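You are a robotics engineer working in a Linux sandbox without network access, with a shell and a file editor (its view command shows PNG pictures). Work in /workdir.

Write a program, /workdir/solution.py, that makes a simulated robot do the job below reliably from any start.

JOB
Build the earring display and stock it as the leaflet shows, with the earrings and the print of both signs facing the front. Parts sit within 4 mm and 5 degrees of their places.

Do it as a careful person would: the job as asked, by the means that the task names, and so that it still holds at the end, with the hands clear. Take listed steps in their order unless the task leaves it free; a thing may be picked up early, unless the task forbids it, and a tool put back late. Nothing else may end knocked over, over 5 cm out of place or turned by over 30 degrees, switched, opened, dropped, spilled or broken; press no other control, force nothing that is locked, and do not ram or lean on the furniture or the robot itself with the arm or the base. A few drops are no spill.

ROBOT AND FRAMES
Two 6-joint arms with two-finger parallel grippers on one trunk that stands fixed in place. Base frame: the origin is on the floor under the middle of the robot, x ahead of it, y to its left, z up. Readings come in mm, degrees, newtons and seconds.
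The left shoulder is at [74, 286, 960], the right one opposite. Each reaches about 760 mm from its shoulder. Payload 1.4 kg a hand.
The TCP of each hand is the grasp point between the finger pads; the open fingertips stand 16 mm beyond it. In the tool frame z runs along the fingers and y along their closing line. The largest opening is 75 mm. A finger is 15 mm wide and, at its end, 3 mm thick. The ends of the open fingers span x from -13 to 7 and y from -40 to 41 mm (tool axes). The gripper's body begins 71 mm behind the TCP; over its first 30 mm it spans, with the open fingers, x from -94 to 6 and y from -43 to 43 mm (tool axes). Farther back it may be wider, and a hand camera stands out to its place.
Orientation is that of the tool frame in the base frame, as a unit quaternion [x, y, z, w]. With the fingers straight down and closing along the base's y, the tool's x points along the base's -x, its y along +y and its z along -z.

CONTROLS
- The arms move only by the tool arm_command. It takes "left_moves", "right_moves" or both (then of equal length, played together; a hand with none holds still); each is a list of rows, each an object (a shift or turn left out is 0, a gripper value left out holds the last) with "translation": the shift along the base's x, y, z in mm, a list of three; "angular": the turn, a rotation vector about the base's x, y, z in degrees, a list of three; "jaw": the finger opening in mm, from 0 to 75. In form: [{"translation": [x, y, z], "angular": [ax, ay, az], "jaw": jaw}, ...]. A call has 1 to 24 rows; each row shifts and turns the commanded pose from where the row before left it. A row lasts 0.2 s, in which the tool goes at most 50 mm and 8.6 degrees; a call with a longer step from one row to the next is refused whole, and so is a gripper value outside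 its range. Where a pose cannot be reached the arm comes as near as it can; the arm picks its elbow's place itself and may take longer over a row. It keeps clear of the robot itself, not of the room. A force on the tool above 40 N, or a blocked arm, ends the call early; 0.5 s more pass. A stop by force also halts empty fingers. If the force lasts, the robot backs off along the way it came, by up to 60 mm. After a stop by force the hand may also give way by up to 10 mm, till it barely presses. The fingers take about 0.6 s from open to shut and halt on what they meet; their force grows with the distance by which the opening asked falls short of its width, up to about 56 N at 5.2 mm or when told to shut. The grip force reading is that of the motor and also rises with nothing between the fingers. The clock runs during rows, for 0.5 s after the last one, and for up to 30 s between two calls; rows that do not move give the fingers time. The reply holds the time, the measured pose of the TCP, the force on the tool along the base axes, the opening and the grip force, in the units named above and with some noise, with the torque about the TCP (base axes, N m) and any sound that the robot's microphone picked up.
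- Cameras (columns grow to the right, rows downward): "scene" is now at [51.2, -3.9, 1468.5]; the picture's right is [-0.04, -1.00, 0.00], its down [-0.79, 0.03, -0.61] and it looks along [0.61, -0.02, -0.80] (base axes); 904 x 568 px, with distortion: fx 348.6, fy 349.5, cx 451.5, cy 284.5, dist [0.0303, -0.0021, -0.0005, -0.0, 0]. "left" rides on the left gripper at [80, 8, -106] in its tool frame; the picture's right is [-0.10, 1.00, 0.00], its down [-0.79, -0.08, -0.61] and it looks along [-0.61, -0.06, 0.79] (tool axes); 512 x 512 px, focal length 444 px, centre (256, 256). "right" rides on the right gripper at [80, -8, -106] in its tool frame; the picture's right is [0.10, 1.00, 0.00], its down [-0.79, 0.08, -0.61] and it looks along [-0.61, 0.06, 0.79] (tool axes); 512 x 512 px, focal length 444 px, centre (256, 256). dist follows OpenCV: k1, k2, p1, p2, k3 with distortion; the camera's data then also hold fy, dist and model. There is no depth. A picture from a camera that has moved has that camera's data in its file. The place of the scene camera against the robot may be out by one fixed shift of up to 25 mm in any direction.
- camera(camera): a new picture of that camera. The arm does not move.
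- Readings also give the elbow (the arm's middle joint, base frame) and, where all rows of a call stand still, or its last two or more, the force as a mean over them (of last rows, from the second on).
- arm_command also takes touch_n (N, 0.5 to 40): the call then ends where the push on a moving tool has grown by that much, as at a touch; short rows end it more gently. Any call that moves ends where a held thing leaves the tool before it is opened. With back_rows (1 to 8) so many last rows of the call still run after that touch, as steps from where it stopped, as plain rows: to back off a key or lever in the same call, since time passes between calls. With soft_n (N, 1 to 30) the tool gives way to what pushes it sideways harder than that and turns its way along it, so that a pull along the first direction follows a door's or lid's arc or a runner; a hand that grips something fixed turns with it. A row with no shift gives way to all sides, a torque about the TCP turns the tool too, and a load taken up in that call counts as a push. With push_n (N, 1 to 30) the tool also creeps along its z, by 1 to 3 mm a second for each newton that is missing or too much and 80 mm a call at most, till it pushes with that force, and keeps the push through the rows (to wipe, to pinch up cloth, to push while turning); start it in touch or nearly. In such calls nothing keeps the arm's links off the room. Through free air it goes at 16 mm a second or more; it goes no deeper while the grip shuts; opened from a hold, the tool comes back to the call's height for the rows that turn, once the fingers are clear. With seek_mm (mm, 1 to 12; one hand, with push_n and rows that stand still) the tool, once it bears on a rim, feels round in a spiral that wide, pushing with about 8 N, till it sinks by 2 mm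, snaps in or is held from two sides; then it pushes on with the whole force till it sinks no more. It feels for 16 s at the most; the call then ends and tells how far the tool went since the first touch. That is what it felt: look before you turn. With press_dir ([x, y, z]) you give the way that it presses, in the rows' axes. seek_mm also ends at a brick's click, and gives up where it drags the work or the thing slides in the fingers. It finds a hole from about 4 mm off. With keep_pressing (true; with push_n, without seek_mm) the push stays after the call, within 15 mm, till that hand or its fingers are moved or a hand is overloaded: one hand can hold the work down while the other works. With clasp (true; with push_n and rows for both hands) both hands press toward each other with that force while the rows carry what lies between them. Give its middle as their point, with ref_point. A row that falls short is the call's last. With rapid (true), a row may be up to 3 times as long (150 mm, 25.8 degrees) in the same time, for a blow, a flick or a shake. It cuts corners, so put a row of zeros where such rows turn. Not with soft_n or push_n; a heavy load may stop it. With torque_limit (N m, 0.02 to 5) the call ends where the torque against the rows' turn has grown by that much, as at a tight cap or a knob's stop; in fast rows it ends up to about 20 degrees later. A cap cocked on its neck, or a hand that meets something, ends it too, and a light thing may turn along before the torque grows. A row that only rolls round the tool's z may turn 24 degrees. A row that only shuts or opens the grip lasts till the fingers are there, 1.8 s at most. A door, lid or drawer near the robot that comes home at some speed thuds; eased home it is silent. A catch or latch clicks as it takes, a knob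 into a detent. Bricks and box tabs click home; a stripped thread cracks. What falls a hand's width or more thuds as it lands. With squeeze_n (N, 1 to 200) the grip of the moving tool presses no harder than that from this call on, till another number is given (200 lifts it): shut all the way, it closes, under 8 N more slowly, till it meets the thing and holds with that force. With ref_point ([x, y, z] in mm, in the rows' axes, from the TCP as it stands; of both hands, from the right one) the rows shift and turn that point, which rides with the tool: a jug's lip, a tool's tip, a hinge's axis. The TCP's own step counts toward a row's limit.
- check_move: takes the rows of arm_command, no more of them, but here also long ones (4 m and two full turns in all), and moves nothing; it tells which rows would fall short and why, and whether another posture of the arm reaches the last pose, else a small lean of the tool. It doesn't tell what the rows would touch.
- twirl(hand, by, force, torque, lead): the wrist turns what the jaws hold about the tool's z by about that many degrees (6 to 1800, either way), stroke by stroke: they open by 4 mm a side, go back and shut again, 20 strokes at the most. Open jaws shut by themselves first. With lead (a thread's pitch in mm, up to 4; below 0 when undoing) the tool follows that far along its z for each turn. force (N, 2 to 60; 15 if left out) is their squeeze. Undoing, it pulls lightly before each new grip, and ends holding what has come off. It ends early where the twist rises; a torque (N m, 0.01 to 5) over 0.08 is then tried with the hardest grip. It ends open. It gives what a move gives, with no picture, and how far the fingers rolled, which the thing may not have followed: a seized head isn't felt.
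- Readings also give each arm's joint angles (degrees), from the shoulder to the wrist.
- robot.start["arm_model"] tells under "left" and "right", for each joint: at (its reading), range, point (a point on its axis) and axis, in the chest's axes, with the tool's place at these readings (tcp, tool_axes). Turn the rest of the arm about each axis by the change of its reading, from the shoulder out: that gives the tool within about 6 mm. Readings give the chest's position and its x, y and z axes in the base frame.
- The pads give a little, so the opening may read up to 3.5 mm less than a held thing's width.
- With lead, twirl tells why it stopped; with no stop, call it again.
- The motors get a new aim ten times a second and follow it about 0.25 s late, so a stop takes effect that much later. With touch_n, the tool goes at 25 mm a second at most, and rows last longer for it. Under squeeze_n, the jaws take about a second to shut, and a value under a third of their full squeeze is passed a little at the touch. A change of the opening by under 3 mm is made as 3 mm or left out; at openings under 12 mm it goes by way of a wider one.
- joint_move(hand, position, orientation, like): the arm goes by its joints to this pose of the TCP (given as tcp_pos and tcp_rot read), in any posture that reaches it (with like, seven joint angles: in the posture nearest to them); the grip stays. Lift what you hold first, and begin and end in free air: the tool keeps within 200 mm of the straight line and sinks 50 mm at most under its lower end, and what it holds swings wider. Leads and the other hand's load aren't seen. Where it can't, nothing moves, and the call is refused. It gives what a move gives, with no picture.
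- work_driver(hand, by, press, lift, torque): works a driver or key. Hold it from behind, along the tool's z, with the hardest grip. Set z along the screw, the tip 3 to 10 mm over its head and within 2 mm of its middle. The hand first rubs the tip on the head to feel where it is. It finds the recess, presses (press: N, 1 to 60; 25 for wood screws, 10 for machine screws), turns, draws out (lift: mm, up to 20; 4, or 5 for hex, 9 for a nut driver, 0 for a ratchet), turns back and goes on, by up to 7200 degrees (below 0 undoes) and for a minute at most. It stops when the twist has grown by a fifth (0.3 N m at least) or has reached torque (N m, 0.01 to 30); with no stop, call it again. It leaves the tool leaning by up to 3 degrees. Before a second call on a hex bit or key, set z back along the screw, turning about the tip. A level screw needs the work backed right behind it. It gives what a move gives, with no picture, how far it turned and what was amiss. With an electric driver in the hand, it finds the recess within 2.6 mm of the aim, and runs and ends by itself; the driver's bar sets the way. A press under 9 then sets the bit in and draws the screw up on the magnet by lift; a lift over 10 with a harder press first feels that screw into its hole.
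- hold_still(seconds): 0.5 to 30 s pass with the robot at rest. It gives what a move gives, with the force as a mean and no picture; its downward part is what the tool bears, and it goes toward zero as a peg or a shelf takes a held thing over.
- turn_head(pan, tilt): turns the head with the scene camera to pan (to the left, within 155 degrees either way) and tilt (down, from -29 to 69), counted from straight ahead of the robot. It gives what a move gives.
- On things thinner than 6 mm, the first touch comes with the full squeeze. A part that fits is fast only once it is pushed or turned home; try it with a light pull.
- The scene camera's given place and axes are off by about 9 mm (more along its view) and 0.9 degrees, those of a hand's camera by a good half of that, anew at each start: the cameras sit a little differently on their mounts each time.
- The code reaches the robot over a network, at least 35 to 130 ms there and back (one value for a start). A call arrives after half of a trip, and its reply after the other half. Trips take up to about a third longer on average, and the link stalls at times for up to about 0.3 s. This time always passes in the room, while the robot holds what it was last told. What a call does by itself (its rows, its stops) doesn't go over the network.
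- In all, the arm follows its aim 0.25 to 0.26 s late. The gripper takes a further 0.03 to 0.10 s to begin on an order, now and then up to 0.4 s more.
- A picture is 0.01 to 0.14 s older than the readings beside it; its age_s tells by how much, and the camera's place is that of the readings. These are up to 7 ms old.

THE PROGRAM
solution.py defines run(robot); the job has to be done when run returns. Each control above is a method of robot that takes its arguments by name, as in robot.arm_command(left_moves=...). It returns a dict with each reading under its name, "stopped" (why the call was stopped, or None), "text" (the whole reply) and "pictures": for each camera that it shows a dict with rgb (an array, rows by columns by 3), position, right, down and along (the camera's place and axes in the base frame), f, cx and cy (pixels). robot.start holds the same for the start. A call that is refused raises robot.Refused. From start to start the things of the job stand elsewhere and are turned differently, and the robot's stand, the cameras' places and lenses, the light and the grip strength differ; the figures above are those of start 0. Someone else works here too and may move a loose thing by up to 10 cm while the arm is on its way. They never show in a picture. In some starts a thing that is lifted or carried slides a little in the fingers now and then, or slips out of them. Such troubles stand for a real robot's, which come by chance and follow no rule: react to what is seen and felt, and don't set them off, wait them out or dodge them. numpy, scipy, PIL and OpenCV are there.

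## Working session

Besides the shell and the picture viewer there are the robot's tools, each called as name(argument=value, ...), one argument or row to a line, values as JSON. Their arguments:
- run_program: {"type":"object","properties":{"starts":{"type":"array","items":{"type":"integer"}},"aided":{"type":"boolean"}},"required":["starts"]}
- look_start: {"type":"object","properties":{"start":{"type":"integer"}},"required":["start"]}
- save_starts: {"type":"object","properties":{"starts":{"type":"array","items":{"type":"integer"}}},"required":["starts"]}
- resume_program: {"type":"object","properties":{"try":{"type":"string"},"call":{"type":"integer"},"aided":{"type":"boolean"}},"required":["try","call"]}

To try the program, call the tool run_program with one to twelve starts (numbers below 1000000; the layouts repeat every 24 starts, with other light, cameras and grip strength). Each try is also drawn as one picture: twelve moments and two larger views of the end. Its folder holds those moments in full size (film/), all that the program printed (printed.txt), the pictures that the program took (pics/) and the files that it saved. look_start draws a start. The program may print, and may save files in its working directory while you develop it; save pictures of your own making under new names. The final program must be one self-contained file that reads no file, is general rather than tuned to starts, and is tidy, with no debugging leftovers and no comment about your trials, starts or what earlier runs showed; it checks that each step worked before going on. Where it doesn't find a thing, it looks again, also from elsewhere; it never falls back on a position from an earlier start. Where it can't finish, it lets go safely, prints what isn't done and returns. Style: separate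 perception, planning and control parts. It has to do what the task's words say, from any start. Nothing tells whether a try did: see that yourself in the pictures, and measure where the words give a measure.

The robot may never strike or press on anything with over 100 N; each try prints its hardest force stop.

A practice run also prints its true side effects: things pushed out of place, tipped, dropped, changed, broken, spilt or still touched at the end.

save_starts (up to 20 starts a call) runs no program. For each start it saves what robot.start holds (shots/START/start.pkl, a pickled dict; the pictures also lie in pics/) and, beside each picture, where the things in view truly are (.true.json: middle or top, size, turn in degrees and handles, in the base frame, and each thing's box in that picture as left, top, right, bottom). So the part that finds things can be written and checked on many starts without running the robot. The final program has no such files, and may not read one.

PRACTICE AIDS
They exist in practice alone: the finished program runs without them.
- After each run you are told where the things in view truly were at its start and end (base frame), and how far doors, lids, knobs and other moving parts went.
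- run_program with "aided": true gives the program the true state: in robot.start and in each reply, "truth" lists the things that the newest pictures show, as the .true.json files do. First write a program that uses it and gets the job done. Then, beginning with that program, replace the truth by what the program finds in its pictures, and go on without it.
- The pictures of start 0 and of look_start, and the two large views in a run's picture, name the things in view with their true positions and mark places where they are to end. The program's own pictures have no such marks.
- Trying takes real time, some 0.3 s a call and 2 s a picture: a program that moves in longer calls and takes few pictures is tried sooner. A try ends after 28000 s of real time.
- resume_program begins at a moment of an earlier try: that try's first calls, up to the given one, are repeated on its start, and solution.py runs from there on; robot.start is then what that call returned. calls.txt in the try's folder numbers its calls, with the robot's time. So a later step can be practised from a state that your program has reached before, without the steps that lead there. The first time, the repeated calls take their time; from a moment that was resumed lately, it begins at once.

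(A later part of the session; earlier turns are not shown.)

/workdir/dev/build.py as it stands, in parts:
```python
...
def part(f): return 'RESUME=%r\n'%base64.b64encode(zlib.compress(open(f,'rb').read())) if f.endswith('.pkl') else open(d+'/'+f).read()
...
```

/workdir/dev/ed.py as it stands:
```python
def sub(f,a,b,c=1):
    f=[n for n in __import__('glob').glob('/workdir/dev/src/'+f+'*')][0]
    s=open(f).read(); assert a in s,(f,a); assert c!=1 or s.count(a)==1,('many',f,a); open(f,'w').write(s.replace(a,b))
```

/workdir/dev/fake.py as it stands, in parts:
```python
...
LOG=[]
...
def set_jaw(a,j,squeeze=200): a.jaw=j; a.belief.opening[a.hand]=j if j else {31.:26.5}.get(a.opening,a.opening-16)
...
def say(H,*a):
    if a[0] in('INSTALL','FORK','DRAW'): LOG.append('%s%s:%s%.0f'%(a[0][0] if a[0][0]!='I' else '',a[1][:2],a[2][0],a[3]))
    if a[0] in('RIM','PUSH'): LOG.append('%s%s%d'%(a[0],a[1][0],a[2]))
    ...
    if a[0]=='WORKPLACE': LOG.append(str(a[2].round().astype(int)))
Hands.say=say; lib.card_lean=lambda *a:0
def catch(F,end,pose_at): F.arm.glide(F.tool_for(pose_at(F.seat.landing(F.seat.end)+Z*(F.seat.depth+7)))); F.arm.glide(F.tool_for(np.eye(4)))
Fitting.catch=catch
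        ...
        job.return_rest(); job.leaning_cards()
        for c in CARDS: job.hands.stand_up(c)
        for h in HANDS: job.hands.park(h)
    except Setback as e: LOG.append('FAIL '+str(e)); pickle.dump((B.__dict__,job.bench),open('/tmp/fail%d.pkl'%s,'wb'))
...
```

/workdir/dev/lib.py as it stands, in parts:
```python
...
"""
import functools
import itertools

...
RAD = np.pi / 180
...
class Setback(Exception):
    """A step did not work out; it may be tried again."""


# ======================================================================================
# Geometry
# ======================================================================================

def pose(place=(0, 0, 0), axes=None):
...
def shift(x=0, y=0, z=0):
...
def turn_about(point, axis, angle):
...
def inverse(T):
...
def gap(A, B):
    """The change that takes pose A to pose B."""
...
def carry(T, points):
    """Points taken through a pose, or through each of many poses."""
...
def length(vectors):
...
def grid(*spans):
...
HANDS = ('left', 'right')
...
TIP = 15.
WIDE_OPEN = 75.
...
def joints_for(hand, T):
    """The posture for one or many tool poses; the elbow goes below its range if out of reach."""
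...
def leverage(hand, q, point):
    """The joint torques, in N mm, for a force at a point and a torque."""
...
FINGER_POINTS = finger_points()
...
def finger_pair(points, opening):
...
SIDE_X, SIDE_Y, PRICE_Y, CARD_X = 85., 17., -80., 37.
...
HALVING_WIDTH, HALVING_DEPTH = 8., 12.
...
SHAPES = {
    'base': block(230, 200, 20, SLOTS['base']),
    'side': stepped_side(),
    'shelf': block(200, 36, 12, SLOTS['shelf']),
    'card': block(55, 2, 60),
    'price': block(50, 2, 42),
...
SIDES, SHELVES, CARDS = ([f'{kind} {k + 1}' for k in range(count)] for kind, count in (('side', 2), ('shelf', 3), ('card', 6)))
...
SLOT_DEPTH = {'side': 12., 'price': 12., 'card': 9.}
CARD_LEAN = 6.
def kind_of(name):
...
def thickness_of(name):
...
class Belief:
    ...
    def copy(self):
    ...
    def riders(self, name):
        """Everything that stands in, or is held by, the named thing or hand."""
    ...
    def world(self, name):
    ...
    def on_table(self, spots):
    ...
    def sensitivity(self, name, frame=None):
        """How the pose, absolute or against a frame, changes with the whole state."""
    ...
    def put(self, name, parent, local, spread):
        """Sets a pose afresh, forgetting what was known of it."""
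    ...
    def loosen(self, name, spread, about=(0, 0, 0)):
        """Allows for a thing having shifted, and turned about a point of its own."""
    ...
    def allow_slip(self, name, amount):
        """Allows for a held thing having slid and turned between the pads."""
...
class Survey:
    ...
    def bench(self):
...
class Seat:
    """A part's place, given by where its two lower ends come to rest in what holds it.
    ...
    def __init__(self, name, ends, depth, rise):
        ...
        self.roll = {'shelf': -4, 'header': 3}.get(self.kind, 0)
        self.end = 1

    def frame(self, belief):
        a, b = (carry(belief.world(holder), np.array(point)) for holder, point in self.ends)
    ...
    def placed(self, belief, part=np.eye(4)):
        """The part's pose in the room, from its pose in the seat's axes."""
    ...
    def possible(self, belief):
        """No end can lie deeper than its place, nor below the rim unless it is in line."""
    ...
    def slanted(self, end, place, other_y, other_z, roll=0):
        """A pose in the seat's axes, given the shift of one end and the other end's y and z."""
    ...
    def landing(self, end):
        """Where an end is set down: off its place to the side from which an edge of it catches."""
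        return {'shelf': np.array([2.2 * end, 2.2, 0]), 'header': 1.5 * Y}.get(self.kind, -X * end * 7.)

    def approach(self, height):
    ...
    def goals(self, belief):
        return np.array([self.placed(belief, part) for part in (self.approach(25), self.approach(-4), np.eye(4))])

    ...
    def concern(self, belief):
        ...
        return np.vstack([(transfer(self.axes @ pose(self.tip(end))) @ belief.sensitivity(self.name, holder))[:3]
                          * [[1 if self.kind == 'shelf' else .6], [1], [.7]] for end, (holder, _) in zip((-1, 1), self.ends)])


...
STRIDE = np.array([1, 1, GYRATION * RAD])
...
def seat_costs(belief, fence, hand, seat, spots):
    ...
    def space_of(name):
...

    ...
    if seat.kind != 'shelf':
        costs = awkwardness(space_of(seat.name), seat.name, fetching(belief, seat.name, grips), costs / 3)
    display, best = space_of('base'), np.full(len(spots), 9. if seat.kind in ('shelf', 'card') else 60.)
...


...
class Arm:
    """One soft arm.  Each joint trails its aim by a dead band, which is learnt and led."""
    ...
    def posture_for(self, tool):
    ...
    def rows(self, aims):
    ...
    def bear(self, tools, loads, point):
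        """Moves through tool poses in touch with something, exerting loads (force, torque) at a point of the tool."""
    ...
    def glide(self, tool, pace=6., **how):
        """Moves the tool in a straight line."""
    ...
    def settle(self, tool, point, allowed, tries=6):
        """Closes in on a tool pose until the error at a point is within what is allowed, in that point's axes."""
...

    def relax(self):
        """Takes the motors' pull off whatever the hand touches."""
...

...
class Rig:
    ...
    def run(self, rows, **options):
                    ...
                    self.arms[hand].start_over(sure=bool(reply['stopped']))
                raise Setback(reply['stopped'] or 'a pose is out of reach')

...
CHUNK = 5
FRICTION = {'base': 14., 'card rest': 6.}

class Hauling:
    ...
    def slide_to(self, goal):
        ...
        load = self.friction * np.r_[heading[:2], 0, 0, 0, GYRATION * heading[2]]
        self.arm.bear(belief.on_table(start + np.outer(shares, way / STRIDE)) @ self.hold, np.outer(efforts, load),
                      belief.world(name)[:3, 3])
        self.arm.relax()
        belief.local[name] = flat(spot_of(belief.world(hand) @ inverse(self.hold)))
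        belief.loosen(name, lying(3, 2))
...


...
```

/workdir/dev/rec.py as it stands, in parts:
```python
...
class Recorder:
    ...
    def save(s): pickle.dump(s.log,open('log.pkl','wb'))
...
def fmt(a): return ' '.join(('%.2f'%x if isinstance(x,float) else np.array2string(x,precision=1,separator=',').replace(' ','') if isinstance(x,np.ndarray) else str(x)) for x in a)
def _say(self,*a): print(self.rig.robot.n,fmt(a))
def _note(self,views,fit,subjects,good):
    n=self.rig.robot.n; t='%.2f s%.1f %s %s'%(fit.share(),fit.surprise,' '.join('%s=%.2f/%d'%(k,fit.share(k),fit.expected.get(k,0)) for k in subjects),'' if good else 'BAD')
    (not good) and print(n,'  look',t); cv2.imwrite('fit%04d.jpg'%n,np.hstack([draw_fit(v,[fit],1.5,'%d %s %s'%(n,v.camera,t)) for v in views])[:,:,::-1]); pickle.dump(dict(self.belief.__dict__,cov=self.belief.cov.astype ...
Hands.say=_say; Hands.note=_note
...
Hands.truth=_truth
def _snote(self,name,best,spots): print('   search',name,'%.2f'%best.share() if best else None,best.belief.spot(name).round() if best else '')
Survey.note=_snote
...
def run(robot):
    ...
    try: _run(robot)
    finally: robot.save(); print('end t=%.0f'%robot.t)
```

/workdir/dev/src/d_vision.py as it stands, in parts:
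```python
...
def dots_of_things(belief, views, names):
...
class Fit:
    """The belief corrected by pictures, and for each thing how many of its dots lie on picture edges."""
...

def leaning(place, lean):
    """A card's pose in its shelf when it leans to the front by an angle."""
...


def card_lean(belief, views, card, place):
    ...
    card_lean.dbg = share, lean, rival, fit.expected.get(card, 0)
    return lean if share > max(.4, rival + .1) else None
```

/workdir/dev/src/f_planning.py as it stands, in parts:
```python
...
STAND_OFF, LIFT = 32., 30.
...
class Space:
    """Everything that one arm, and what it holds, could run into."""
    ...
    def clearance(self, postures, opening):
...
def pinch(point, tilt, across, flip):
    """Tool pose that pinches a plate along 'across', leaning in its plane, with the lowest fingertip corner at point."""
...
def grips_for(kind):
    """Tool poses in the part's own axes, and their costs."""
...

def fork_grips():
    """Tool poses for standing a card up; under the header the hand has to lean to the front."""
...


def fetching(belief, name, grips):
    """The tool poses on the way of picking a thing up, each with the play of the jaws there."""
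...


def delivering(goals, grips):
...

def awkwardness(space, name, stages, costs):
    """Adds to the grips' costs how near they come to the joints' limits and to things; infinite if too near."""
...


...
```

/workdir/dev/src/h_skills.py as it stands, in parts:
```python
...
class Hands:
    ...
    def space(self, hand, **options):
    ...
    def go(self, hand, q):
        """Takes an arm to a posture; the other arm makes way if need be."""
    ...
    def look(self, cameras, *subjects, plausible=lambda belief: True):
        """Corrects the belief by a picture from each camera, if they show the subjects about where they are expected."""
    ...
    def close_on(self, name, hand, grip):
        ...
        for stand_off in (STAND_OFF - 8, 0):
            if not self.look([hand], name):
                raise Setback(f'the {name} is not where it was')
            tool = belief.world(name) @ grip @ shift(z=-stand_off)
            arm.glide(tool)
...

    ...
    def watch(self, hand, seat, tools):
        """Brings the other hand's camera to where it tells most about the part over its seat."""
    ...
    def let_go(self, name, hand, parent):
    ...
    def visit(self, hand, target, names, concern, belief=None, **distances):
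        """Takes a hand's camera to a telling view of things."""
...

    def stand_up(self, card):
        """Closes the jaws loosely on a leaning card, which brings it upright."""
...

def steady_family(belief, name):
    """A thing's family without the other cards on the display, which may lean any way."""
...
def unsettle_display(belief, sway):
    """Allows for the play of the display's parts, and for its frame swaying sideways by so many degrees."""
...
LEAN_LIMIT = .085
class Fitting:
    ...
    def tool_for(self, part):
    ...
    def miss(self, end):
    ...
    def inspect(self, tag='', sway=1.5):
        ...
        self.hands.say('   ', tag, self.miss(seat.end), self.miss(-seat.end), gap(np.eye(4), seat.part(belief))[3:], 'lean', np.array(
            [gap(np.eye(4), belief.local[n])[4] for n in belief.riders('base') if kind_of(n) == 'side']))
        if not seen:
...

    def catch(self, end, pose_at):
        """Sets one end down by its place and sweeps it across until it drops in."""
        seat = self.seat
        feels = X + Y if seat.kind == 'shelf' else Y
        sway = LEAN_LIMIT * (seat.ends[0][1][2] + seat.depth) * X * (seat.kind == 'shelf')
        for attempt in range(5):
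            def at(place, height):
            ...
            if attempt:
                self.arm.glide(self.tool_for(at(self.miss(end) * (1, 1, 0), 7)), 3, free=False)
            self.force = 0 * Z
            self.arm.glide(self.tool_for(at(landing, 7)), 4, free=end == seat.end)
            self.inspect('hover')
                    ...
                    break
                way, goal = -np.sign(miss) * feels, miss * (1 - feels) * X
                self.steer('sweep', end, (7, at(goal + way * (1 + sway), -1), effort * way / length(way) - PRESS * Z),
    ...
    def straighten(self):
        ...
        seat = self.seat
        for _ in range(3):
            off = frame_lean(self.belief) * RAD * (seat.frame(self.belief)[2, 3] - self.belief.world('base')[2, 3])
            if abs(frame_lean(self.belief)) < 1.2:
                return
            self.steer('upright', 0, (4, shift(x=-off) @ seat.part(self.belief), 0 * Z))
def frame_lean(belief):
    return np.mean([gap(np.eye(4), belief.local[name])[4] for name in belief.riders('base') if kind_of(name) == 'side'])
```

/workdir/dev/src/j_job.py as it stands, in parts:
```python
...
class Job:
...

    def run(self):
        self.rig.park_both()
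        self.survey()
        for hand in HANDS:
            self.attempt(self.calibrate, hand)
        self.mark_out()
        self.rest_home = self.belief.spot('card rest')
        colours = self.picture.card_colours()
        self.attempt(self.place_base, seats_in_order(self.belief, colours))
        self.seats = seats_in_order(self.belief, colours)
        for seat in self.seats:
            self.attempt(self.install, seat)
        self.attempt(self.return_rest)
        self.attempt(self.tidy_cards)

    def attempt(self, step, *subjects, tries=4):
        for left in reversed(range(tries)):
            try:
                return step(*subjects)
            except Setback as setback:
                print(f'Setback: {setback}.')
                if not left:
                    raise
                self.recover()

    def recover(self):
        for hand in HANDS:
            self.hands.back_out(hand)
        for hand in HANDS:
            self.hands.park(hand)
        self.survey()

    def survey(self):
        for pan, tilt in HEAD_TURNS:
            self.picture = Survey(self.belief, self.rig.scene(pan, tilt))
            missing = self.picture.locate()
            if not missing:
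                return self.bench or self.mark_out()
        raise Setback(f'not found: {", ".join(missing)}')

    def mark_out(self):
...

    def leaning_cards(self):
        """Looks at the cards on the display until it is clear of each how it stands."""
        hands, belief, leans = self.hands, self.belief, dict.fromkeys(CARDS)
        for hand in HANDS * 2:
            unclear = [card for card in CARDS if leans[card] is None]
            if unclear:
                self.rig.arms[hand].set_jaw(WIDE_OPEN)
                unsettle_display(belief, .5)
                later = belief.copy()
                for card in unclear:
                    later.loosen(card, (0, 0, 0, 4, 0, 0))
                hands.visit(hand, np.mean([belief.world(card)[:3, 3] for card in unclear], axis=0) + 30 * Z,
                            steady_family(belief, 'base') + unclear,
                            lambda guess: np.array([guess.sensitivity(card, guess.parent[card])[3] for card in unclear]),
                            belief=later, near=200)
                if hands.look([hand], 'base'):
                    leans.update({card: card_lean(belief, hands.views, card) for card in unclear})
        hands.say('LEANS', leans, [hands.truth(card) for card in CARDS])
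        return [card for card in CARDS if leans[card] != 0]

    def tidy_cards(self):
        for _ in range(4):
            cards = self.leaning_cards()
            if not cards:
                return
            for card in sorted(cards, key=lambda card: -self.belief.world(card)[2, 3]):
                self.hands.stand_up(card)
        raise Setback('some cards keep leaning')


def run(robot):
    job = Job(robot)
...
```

```bash
cd /workdir/dev; python3 - <<'E'
from ed import sub
sub('a_geo','''    """A step did not work out; it may be tried again."""
''','''    """A step did not work out; it may be tried again."""


class Blocked(Setback):
    """An arm has stopped because it lagged too far behind its aim."""
''')
sub('g_con',"raise Setback(reply['stopped'] or 'a pose is out of reach')","raise (Blocked if 'blocked' in str(reply['stopped']) else Setback)(reply['stopped'] or 'a pose is out of reach')")
sub('i_sl','''        self.arm.bear(belief.on_table(start + np.outer(shares, way / STRIDE)) @ self.hold, np.outer(efforts, load),
                      belief.world(name)[:3, 3])
        self.arm.relax()
''','''        with contextlib.suppress(Blocked):
            self.arm.bear(belief.on_table(start + np.outer(shares, way / STRIDE)) @ self.hold, np.outer(efforts, load),
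                          belief.world(name)[:3, 3])
        self.arm.relax()
''')
sub('a_geo',"import functools\n","import contextlib\nimport functools\n")
sub('i_sl',"{'base': 14., 'card rest': 6.}","{'base': 16., 'card rest': 6.}")
sub('i_sl',"3, 20)","3, 21)")
# wrist swing
sub('g_con','''    def relax(self):''','''    def swing(self, way):
        """Moves the fingertips a little way, slowly and with the wrist alone."""
        levers = leverage(self.hand, self.joints, carry(self.frame, TIP * Z))[3:5, :3] @ way * RAD
        step = np.r_[0, 0, 0, levers * (way @ way) / (levers @ levers), 0]
        shares = np.r_[np.linspace(0, 1, int(length(way) / .6) + 3)[1:], 1]
        self.turning_point = self.belief.read[self.hand]
        aims = self.aims(self.joints + np.outer(shares, step), .8)
        self.rig.run({self.hand: self.rows(np.where(step == 0, joints_for(self.hand, self.command), aims))})

    def relax(self):''')
# planning
s=open('src/f_planning.py').read(); a=s.index('def fork_grips'); b=s.index('def fetching'); c=s.index('def awkwardness')
s=s[:a]+s[b:c]+'''def awkwardness(space, thickness, stages, costs):
    """Adds to the grips' costs how near they come to the joints' limits and to things; infinite if too near."""
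    costs = costs.copy()
    postures = [joints_for(space.hand, tools) for tools, _ in stages]
    for slack in map(space.slack, postures):
        costs += np.where(slack > 2, 2 / slack.clip(2), np.inf)
    for some, (_, play) in zip(postures, stages):
        able = np.isfinite(costs)
        if able.any():
            room = space.clearance(some[able], thickness + play)
            costs[able] += np.where(room > 3.5, 3 / room.clip(3.5), np.inf)
    return costs


def easiest(belief, fence, name, thickness, poses, stages, costs):
    """The cost, hand and tool pose that do best through all stages."""
    choices = []
    for hand in HANDS:
        total = awkwardness(Space(belief, hand, fence, ignore=[name], alone=True), thickness, stages, costs)
        choices.append((total.min(), hand, poses[total.argmin()]))
    return min(choices, key=lambda choice: choice[0])


def choose_grip(belief, fence, name, goals, toe=(0, 0, 0)):
    """The cost, hand and grip that suit best both where a thing is and at the goals; near its toe if possible."""
    poses, costs = grips_for(kind_of(name))
    return easiest(belief, fence, name, thickness_of(name), poses,
                   fetching(belief, name, poses) + delivering(np.array(goals), poses),
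                   costs + length(poses[:, :2, 3] - toe[:2]) / 70)


def choose_poke(belief, fence, card, way):
    """The cost, hand and pose of shut fingers, in the upright card's axes, for pushing its top back (1) or forward (-1).

    Under the header the hand has to lean to the front.
    """
    point = np.array([0, -14 * way, SHAPES['card'].size[2] - 8])
    cases = grid(range(-56, 57, 8), (1, -1), (0, 8, 16, 24))
    poses = np.array([turn_about(point, X, lean) @ pinch(point, tilt, Y, flip) for tilt, flip, lean in cases])
    here = belief.world(belief.parent[card]) @ upright(belief, card)
    stages = [(here @ tools, 0) for tools in (poses, poses @ shift(z=-STAND_OFF), turn_about(260 * Z, X, 3.5 * way) @ poses)]
    return easiest(belief, fence, card, 0, poses, stages, np.abs(cases[:, 0]) / 20 + np.abs(cases[:, 2] - 8 * way) / 12)
'''
open('src/f_planning.py','w').write(s)
sub('f_work',"awkwardness(space_of(seat.name), seat.name,","awkwardness(space_of(seat.name), thickness_of(seat.name),")
s=open('src/d_vision.py').read(); a=s.index('def leaning(')
s=s[:a]+'''def upright(belief, card, lean=0):
    """A card's pose in its shelf; it may lean to the front by an angle."""
    depth = SLOT_DEPTH['card']
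    place = shift(np.sign(belief.local[card][0, 3]) * CARD_X, 0, SHAPES['shelf'].size[2] - depth)
    return place @ turn_about(depth / 2 * Z, X, lean)


def card_lean(belief, views, card):
    """How far a card leans to the front in its slot, which the belief takes in.  None if the pictures do not tell."""
    results, spread = [], [.7, .3, .3, .7, .2, .5]
    for lean in np.linspace(-CARD_LEAN, CARD_LEAN, 7):
        trial = belief.copy()
        trial.put(card, belief.parent[card], upright(belief, card, lean), spread)
        fit = Fit(trial, lambda guess: dots_of_things(guess, views, [card]))
        results.append((fit.share() - .01 * fit.surprise ** 2, gap(upright(belief, card), fit.belief.local[card])[3]))
    share, lean = max(results)
    if share < max([.35] + [rival for rival, other in results if abs(other - lean) > 3.2]) + .1:
        return None
    belief.put(card, belief.parent[card], upright(belief, card, lean), spread)
    return lean
'''
open('src/d_vision.py','w').write(s)
# seats
sub('f_seats','''        self.end = 1

''','''        self.feels = X + Y if self.kind == 'shelf' else Y
        self.hover, self.end = 7, 1

    def stages(self):
        """The header goes into the sides' notches first; then its own notches go over the sides."""
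        if self.kind != 'header':
            return [self]
        halving = Seat(self.name, [(holder, point - HALVING_DEPTH * Z) for holder, point in self.ends], HALVING_DEPTH, 5)
        halving.feels, halving.hover, halving.roll, halving.end = X, 4, 0, self.end
        return [self, halving]

''')
sub('f_seats','''        return {'shelf': np.array([2.2 * end, 2.2, 0]), 'header': 1.5 * Y}.get(self.kind, -X * end * 7.)''','''        return self.feels * (end, 1, 0) * {'shelf': 2.2, 'header': 1.5}[self.kind] if self.bridges else -X * end * 7.''')
sub('f_seats','''        return np.array([self.placed(belief, part) for part in (self.approach(25), self.approach(-4), np.eye(4))])''','''        return np.array([self.placed(belief, self.approach(25)), self.placed(belief, self.approach(-4)),
                         self.stages()[-1].placed(belief)])''')
sub('f_seats',"* [[1 if self.kind == 'shelf' else .6]","* [[1 if self.bridges else .6]")
s=open('src/h_skills.py').read()
a=s.index('    def stand_up(self, card):'); b=s.index('def steady_family')
s=s[:a]+'''    def lean_of(self, hand, card):
        """Takes a picture of a card on the display and tells how it leans."""
        if not self.look([hand], self.belief.parent[card]):
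            raise Setback(f'the {self.belief.parent[card]} is not where it was')
        lean = card_lean(self.belief, self.views, card)
        self.say('      lean', card, lean, self.truth(card))
        return lean

    def stand_up(self, card):
        """Pushes a leaning card just past upright with shut fingers, so slowly that it stays there."""
        belief = self.belief
        way = 1 if gap(upright(belief, card), belief.local[card])[3] > -1 else -1
        cost, hand, poke = choose_poke(belief, self.fence, card, way)
        self.say('STAND', card, hand, cost, way, poke[:3, 3], poke[:3, 2])
        if not np.isfinite(cost):
            raise Setback(f'the {card} is out of reach')
        arm = self.arms[hand]

        def place():
            return belief.world(belief.parent[card]) @ upright(belief, card)

        def pushed():
            points = carry(inverse(place()) @ belief.world(hand), np.vstack(finger_pair(FINGER_POINTS, 0)))
            return (way * points[:, 1])[points[:, 2] < max(SHAPES['card'].size[2] + 2, points[:, 2].min() + 1)].max()

        arm.set_jaw(0, squeeze=15)
        self.go(hand, arm.posture_for(place() @ poke @ shift(z=-STAND_OFF)))
        unsettle_display(belief, .5)
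        for stand_off in (16, 0):
            lean = self.lean_of(hand, card)
            if lean is not None and way * lean < LEAN_ALLOWED:
                return lean
            arm.glide(place() @ poke @ shift(z=-stand_off), 4)
        self.lean_of(hand, card)
        arm.settle(place() @ poke, place() @ poke @ shift(z=TIP), np.array([5, 2, 2, 3, 3, 3]), 3)
        missing = PAST_UPRIGHT - pushed()
        for _ in range(3):
            arm.swing(way * missing * place()[:3, 1])
            lean = self.lean_of(hand, card)
            missing = min(PAST_UPRIGHT + 1.5 - pushed(), 0 if lean is None else 2.2 + way * lean)
            self.say('    pushed', float(pushed()), missing, gap(place() @ poke, belief.world(hand)))
            if missing < 1.2:
                break
        arm.swing(-8 * way * place()[:3, 1])
        arm.glide(belief.world(hand) @ shift(z=-16), 4)
        return self.lean_of(hand, card)


PAST_UPRIGHT, LEAN_ALLOWED = 1.5, 3.9


'''+s[b:]
a=s.index('    def run(self):\n        seat, hands'); b=s.index('    def catch(')
s=s[:a]+'''    def run(self):
        seat, hands = self.seat, self.hands
        hands.go(self.hand, self.arm.posture_for(self.tool_for(seat.approach(25))))
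        hands.watch(self.hand, seat, [self.tool_for(part) for part in (seat.approach(25), np.eye(4), seat.approach(0))])
        self.belief.allow_slip(seat.name, 3)
        self.inspect('high', .3)
        for self.seat in seat.stages():
            self.enter()
        if seat.bridges:
            self.straighten()
        hands.let_go(seat.name, self.hand, seat.parent)
        self.verify()

    def enter(self):
        seat = self.seat
        first, second = seat.end, -seat.end
        for attempt in range(4):
            if not self.caught(first):
                self.catch(first, lambda place: seat.slanted(first, place, place[1], place[2] + seat.rise, seat.roll))
            if seat.bridges and not self.caught(second):
                self.catch(second, lambda place: seat.slanted(second, place, 0, seat.depth / 2 - 1, seat.roll))
            elif not self.caught(second):
                self.level()
            if self.caught(first) and self.caught(second) and not self.seated():
                self.press_home(3 + attempt)
            if self.seated():
                return
        raise Setback(f'the {seat.name} does not go home')

    def verify(self):
        """Looks at the part once the hand has let go of it."""
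        seat, belief, hands = self.seat, self.belief, self.hands
        for _ in range(2):
            belief.loosen(seat.name, [.5, .5, 1, 1, 1, .3])
            unsettle_display(belief, 1.5)
            if seat.kind == 'card' and hands.look(HANDS, seat.parent) and card_lean(belief, hands.views, seat.name) is not None:
                return hands.say('    DONE', hands.truth(seat.name))
            seen = hands.look(HANDS, seat.name, plausible=seat.possible)
            hands.say('    DONE', self.miss(seat.end), self.miss(-seat.end), gap(np.eye(4), seat.part(belief))[3:], frame_lean(belief), hands.truth(seat.name))
            if seen and max(self.miss(end)[2] for end in (-1, 1)) < 3.5 and (seat.kind != 'header' or abs(frame_lean(belief)) < 1.1):
                return
        raise Setback(f'the {seat.name} does not sit right')

'''+s[b:]
open('src/h_skills.py','w').write(s)
sub('h_sk','''        seat = self.seat
        feels = X + Y if seat.kind == 'shelf' else Y
        sway = LEAN_LIMIT * (seat.ends[0][1][2] + seat.depth) * X * (seat.kind == 'shelf')
''','''        seat, feels = self.seat, self.seat.feels
        sway = min(LEAN_LIMIT * (seat.ends[0][1][2] + seat.depth), 11) * X * feels
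''')
sub('h_sk',"at(self.miss(end) * (1, 1, 0), 7)","at(self.miss(end) * (1, 1, 0), seat.hover)")
sub('h_sk',"at(landing, 7)","at(landing, seat.hover)")
sub('h_sk',"miss * (1 - feels) * X","miss * (1 - feels) * X * (not seat.bridges)")
sub('h_sk',"            if abs(frame_lean(self.belief)) < 1.2:\n","            if abs(frame_lean(self.belief)) < (.7 if seat.kind == 'header' else 1.2) or abs(off) < 2 and seat.kind == 'shelf':\n")
sub('h_sk',"        for _ in range(3):\n            off =","        for _ in range(4):\n            off =")
sub('h_sk','''            if not self.look([hand], name):
                raise Setback(f'the {name} is not where it was')
            tool =''','''            if belief.parent[name] in SHELVES:
                self.lean_of(hand, name)
            if not self.look([hand], name):
                raise Setback(f'the {name} is not where it was')
            tool =''')
s=open('src/j_job.py').read(); a=s.index('    def leaning_cards'); b=s.index('def run(robot)')
s=s[:a]+'''    def leaning_cards(self):
        """Looks over the cards on the display and names those that do not clearly stand upright."""
        hands, belief, leans = self.hands, self.belief, dict.fromkeys(CARDS)
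        for hand in HANDS:
            unclear = [card for card in CARDS if leans[card] is None]
            if unclear:
                self.rig.arms[hand].set_jaw(WIDE_OPEN)
                unsettle_display(belief, .5)
                later = belief.copy()
                for card in unclear:
                    later.loosen(card, (0, 0, 0, 4, 0, 0))
                hands.visit(hand, np.mean([belief.world(card)[:3, 3] for card in unclear], axis=0) + 30 * Z,
                            steady_family(belief, 'base') + unclear,
                            lambda guess: np.array([guess.sensitivity(card, guess.parent[card])[3] for card in unclear]),
                            belief=later, near=200)
                if hands.look([hand], 'base'):
                    leans.update({card: card_lean(belief, hands.views, card) for card in unclear})
        hands.say('LEANS', [lean and round(float(lean), 1) for lean in leans.values()], [hands.truth(card)[-2:] for card in CARDS])
        return [card for card in CARDS if leans[card] is None or abs(leans[card]) > LEAN_ALLOWED]

    def tidy_cards(self):
        """The cards have play in their slots, and any touch on the display may tip them; so they are stood up last."""
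        for _ in range(5):
            cards = sorted(self.leaning_cards(), key=lambda card: -self.belief.world(card)[2, 3])
            if not any([self.hands.stand_up(card) for card in cards]):
                return
        raise Setback('some cards keep leaning')


'''+s[b:]
open('src/j_job.py','w').write(s)
sub('j_job',"self.attempt(self.tidy_cards)","self.attempt(self.tidy_cards, tries=2)")
sub('h_sk','''so slowly that it stays there."""''','''so slowly that it stays there.

        Tells whether the card needed it.
        """''')
sub('h_sk',"                return lean\n            arm.glide(place()","                return lean < -LEAN_ALLOWED or lean > LEAN_ALLOWED\n            arm.glide(place()")
sub('h_sk',"        return self.lean_of(hand, card)\n\n\nPAST","        self.lean_of(hand, card)\n        return True\n\n\nPAST")
sub('h_sk',"lean < -LEAN_ALLOWED or lean > LEAN_ALLOWED","abs(lean) > LEAN_ALLOWED")
sub('h_sk',"    return np.mean([gap(np.eye(4), belief.local[name])[4] for name in belief.riders('base') if kind_of(name) == 'side'])","    return np.mean([gap(np.eye(4), belief.local[name])[4] for name in SIDES if belief.parent[name] == 'base'])")
# logging to a file
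s=open('rec.py').read()
s=s.replace("def _say(self,*a): print(self.rig.robot.n,fmt(a))","_LOG=open('say.txt','w'); _print=print\ndef _log(*a): _print(*a,file=_LOG,flush=True)\ndef print(*a): _log(*a); _print(*a)\ndef _say(self,*a): _log(self.rig.robot.n,fmt(a))")
s=s.replace("(not good) and print(n","(not good) and _log(n").replace("spots): print('   search'","spots): _log('   search'")
s=s.replace("finally: robot.save(); print('end t=%.0f'%robot.t)","finally: robot.save(); _log('end t=%.0f'%robot.t)")
open('rec.py','w').write(s)
s=open('fake.py').read()
s=s.replace("('INSTALL','FORK','DRAW')","('INSTALL','STAND','DRAW')").replace("lib.card_lean=lambda *a:0","lib.card_lean=lambda *a:6.; Arm.swing=lambda a,w:a.glide(pose(w)@a.belief.world(a.hand))")
s=s.replace("        for c in CARDS: job.hands.stand_up(c)\n","        for c in CARDS: B.local[c]=upright(B,c,6)\n        for c in CARDS: job.hands.stand_up(c)\n        for c in CARDS: B.local[c]=upright(B,c,-6); LOG.append('%.0f'%choose_poke(B,job.bench.fence,c,-1)[0]); B.local[c]=upright(B,c,6)\n")
s=s.replace("F.seat.depth+7","F.seat.depth+F.seat.hover")
open('fake.py','w').write(s)
E
sed -i 's/np.eye(4), belief.local\[n\])\[4\] for n in/np.eye(4), belief.local[n])[4] for n in/' src/h_skills.py; python3 build.py dv.py rec.py; bash all.sh 20 22
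```

```text
20 [ 370 -115  -87] PARK RIMl22 si:l4 si:l2 FAIL no free way for the left arm t25
22 [ 355 -115  -87] PARK RIMl22 si:l4 si:l2 FAIL no free way for the left arm t25
```

```bash
cd /workdir/dev; ls; wc -l src/*; cat all.sh; cat build.py; cat ed.py
```

```text
a2.py
all.sh
build.py
cal1.pkl
cal2.pkl
cal3.pkl
cl.py
cl2.py
dg.py
dv.py
e1.py
e10.py
e2.py
e3.py
e4.py
e5.py
e6.py
e7.py
e8.py
e9.py
ed.py
edges.py
f0.py
f1.py
f2.py
fake.py
fan.py
g0.py
geo0.py
geo1.py
jl.py
k1.py
k2.py
k3.py
k4.py
kin0.py
lay.py
layouts.pkl
le.py
le2.py
lib.py
m0.py
m1.py
m2.py
m3.py
m4.py
m5.py
m6.py
m7.py
mounts.pkl
p1.py
pathchk.py
pk.py
placed.pkl
reach.py
rec.py
rf.py
s0.py
s1.py
s2.py
sheet.py
src
t0.py
t1.py
t2.py
tl.py
v0.py
w1.py
w2.py
w3.py
xlib.py
   112 src/a_geometry.py
   297 src/b_models.py
   185 src/c_belief.py
   266 src/d_vision.py
   171 src/e_survey.py
   239 src/f_planning.py
   117 src/f_seats.py
   187 src/f_workplace.py
   193 src/g_control.py
   368 src/h_skills.py
   134 src/i_sliding.py
   180 src/j_job.py
  2449 total
export OMP_NUM_THREADS=1 OPENBLAS_NUM_THREADS=1
n=$#; a=(); b=(); i=0; for s in "$@"; do if (( i%2 )); then b+=($s); else a+=($s); fi; i=$((i+1)); done
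python3 fake.py ${a[@]} > /tmp/a.txt 2>&1 & python3 fake.py ${b[@]} > /tmp/b.txt 2>&1; wait; cat /tmp/a.txt /tmp/b.txt | sort -n
import sys,glob,os,base64,zlib
d=os.path.dirname(os.path.abspath(__file__))
s='\n\n'.join(open(f).read() for f in sorted(glob.glob(d+'/src/*.py')))
open(d+'/lib.py','w').write(s+'\n\n'+open(d+'/dv.py').read())
def part(f): return 'RESUME=%r\n'%base64.b64encode(zlib.compress(open(f,'rb').read())) if f.endswith('.pkl') else open(d+'/'+f).read()
if len(sys.argv)>1: open(d+'/../solution.py','w').write('\n\n'.join([s]+[part(f) for f in sys.argv[1:] if f!='final']))
def sub(f,a,b,c=1):
    f=[n for n in __import__('glob').glob('/workdir/dev/src/'+f+'*')][0]
    s=open(f).read(); assert a in s,(f,a); assert c!=1 or s.count(a)==1,('many',f,a); open(f,'w').write(s.replace(a,b))
```

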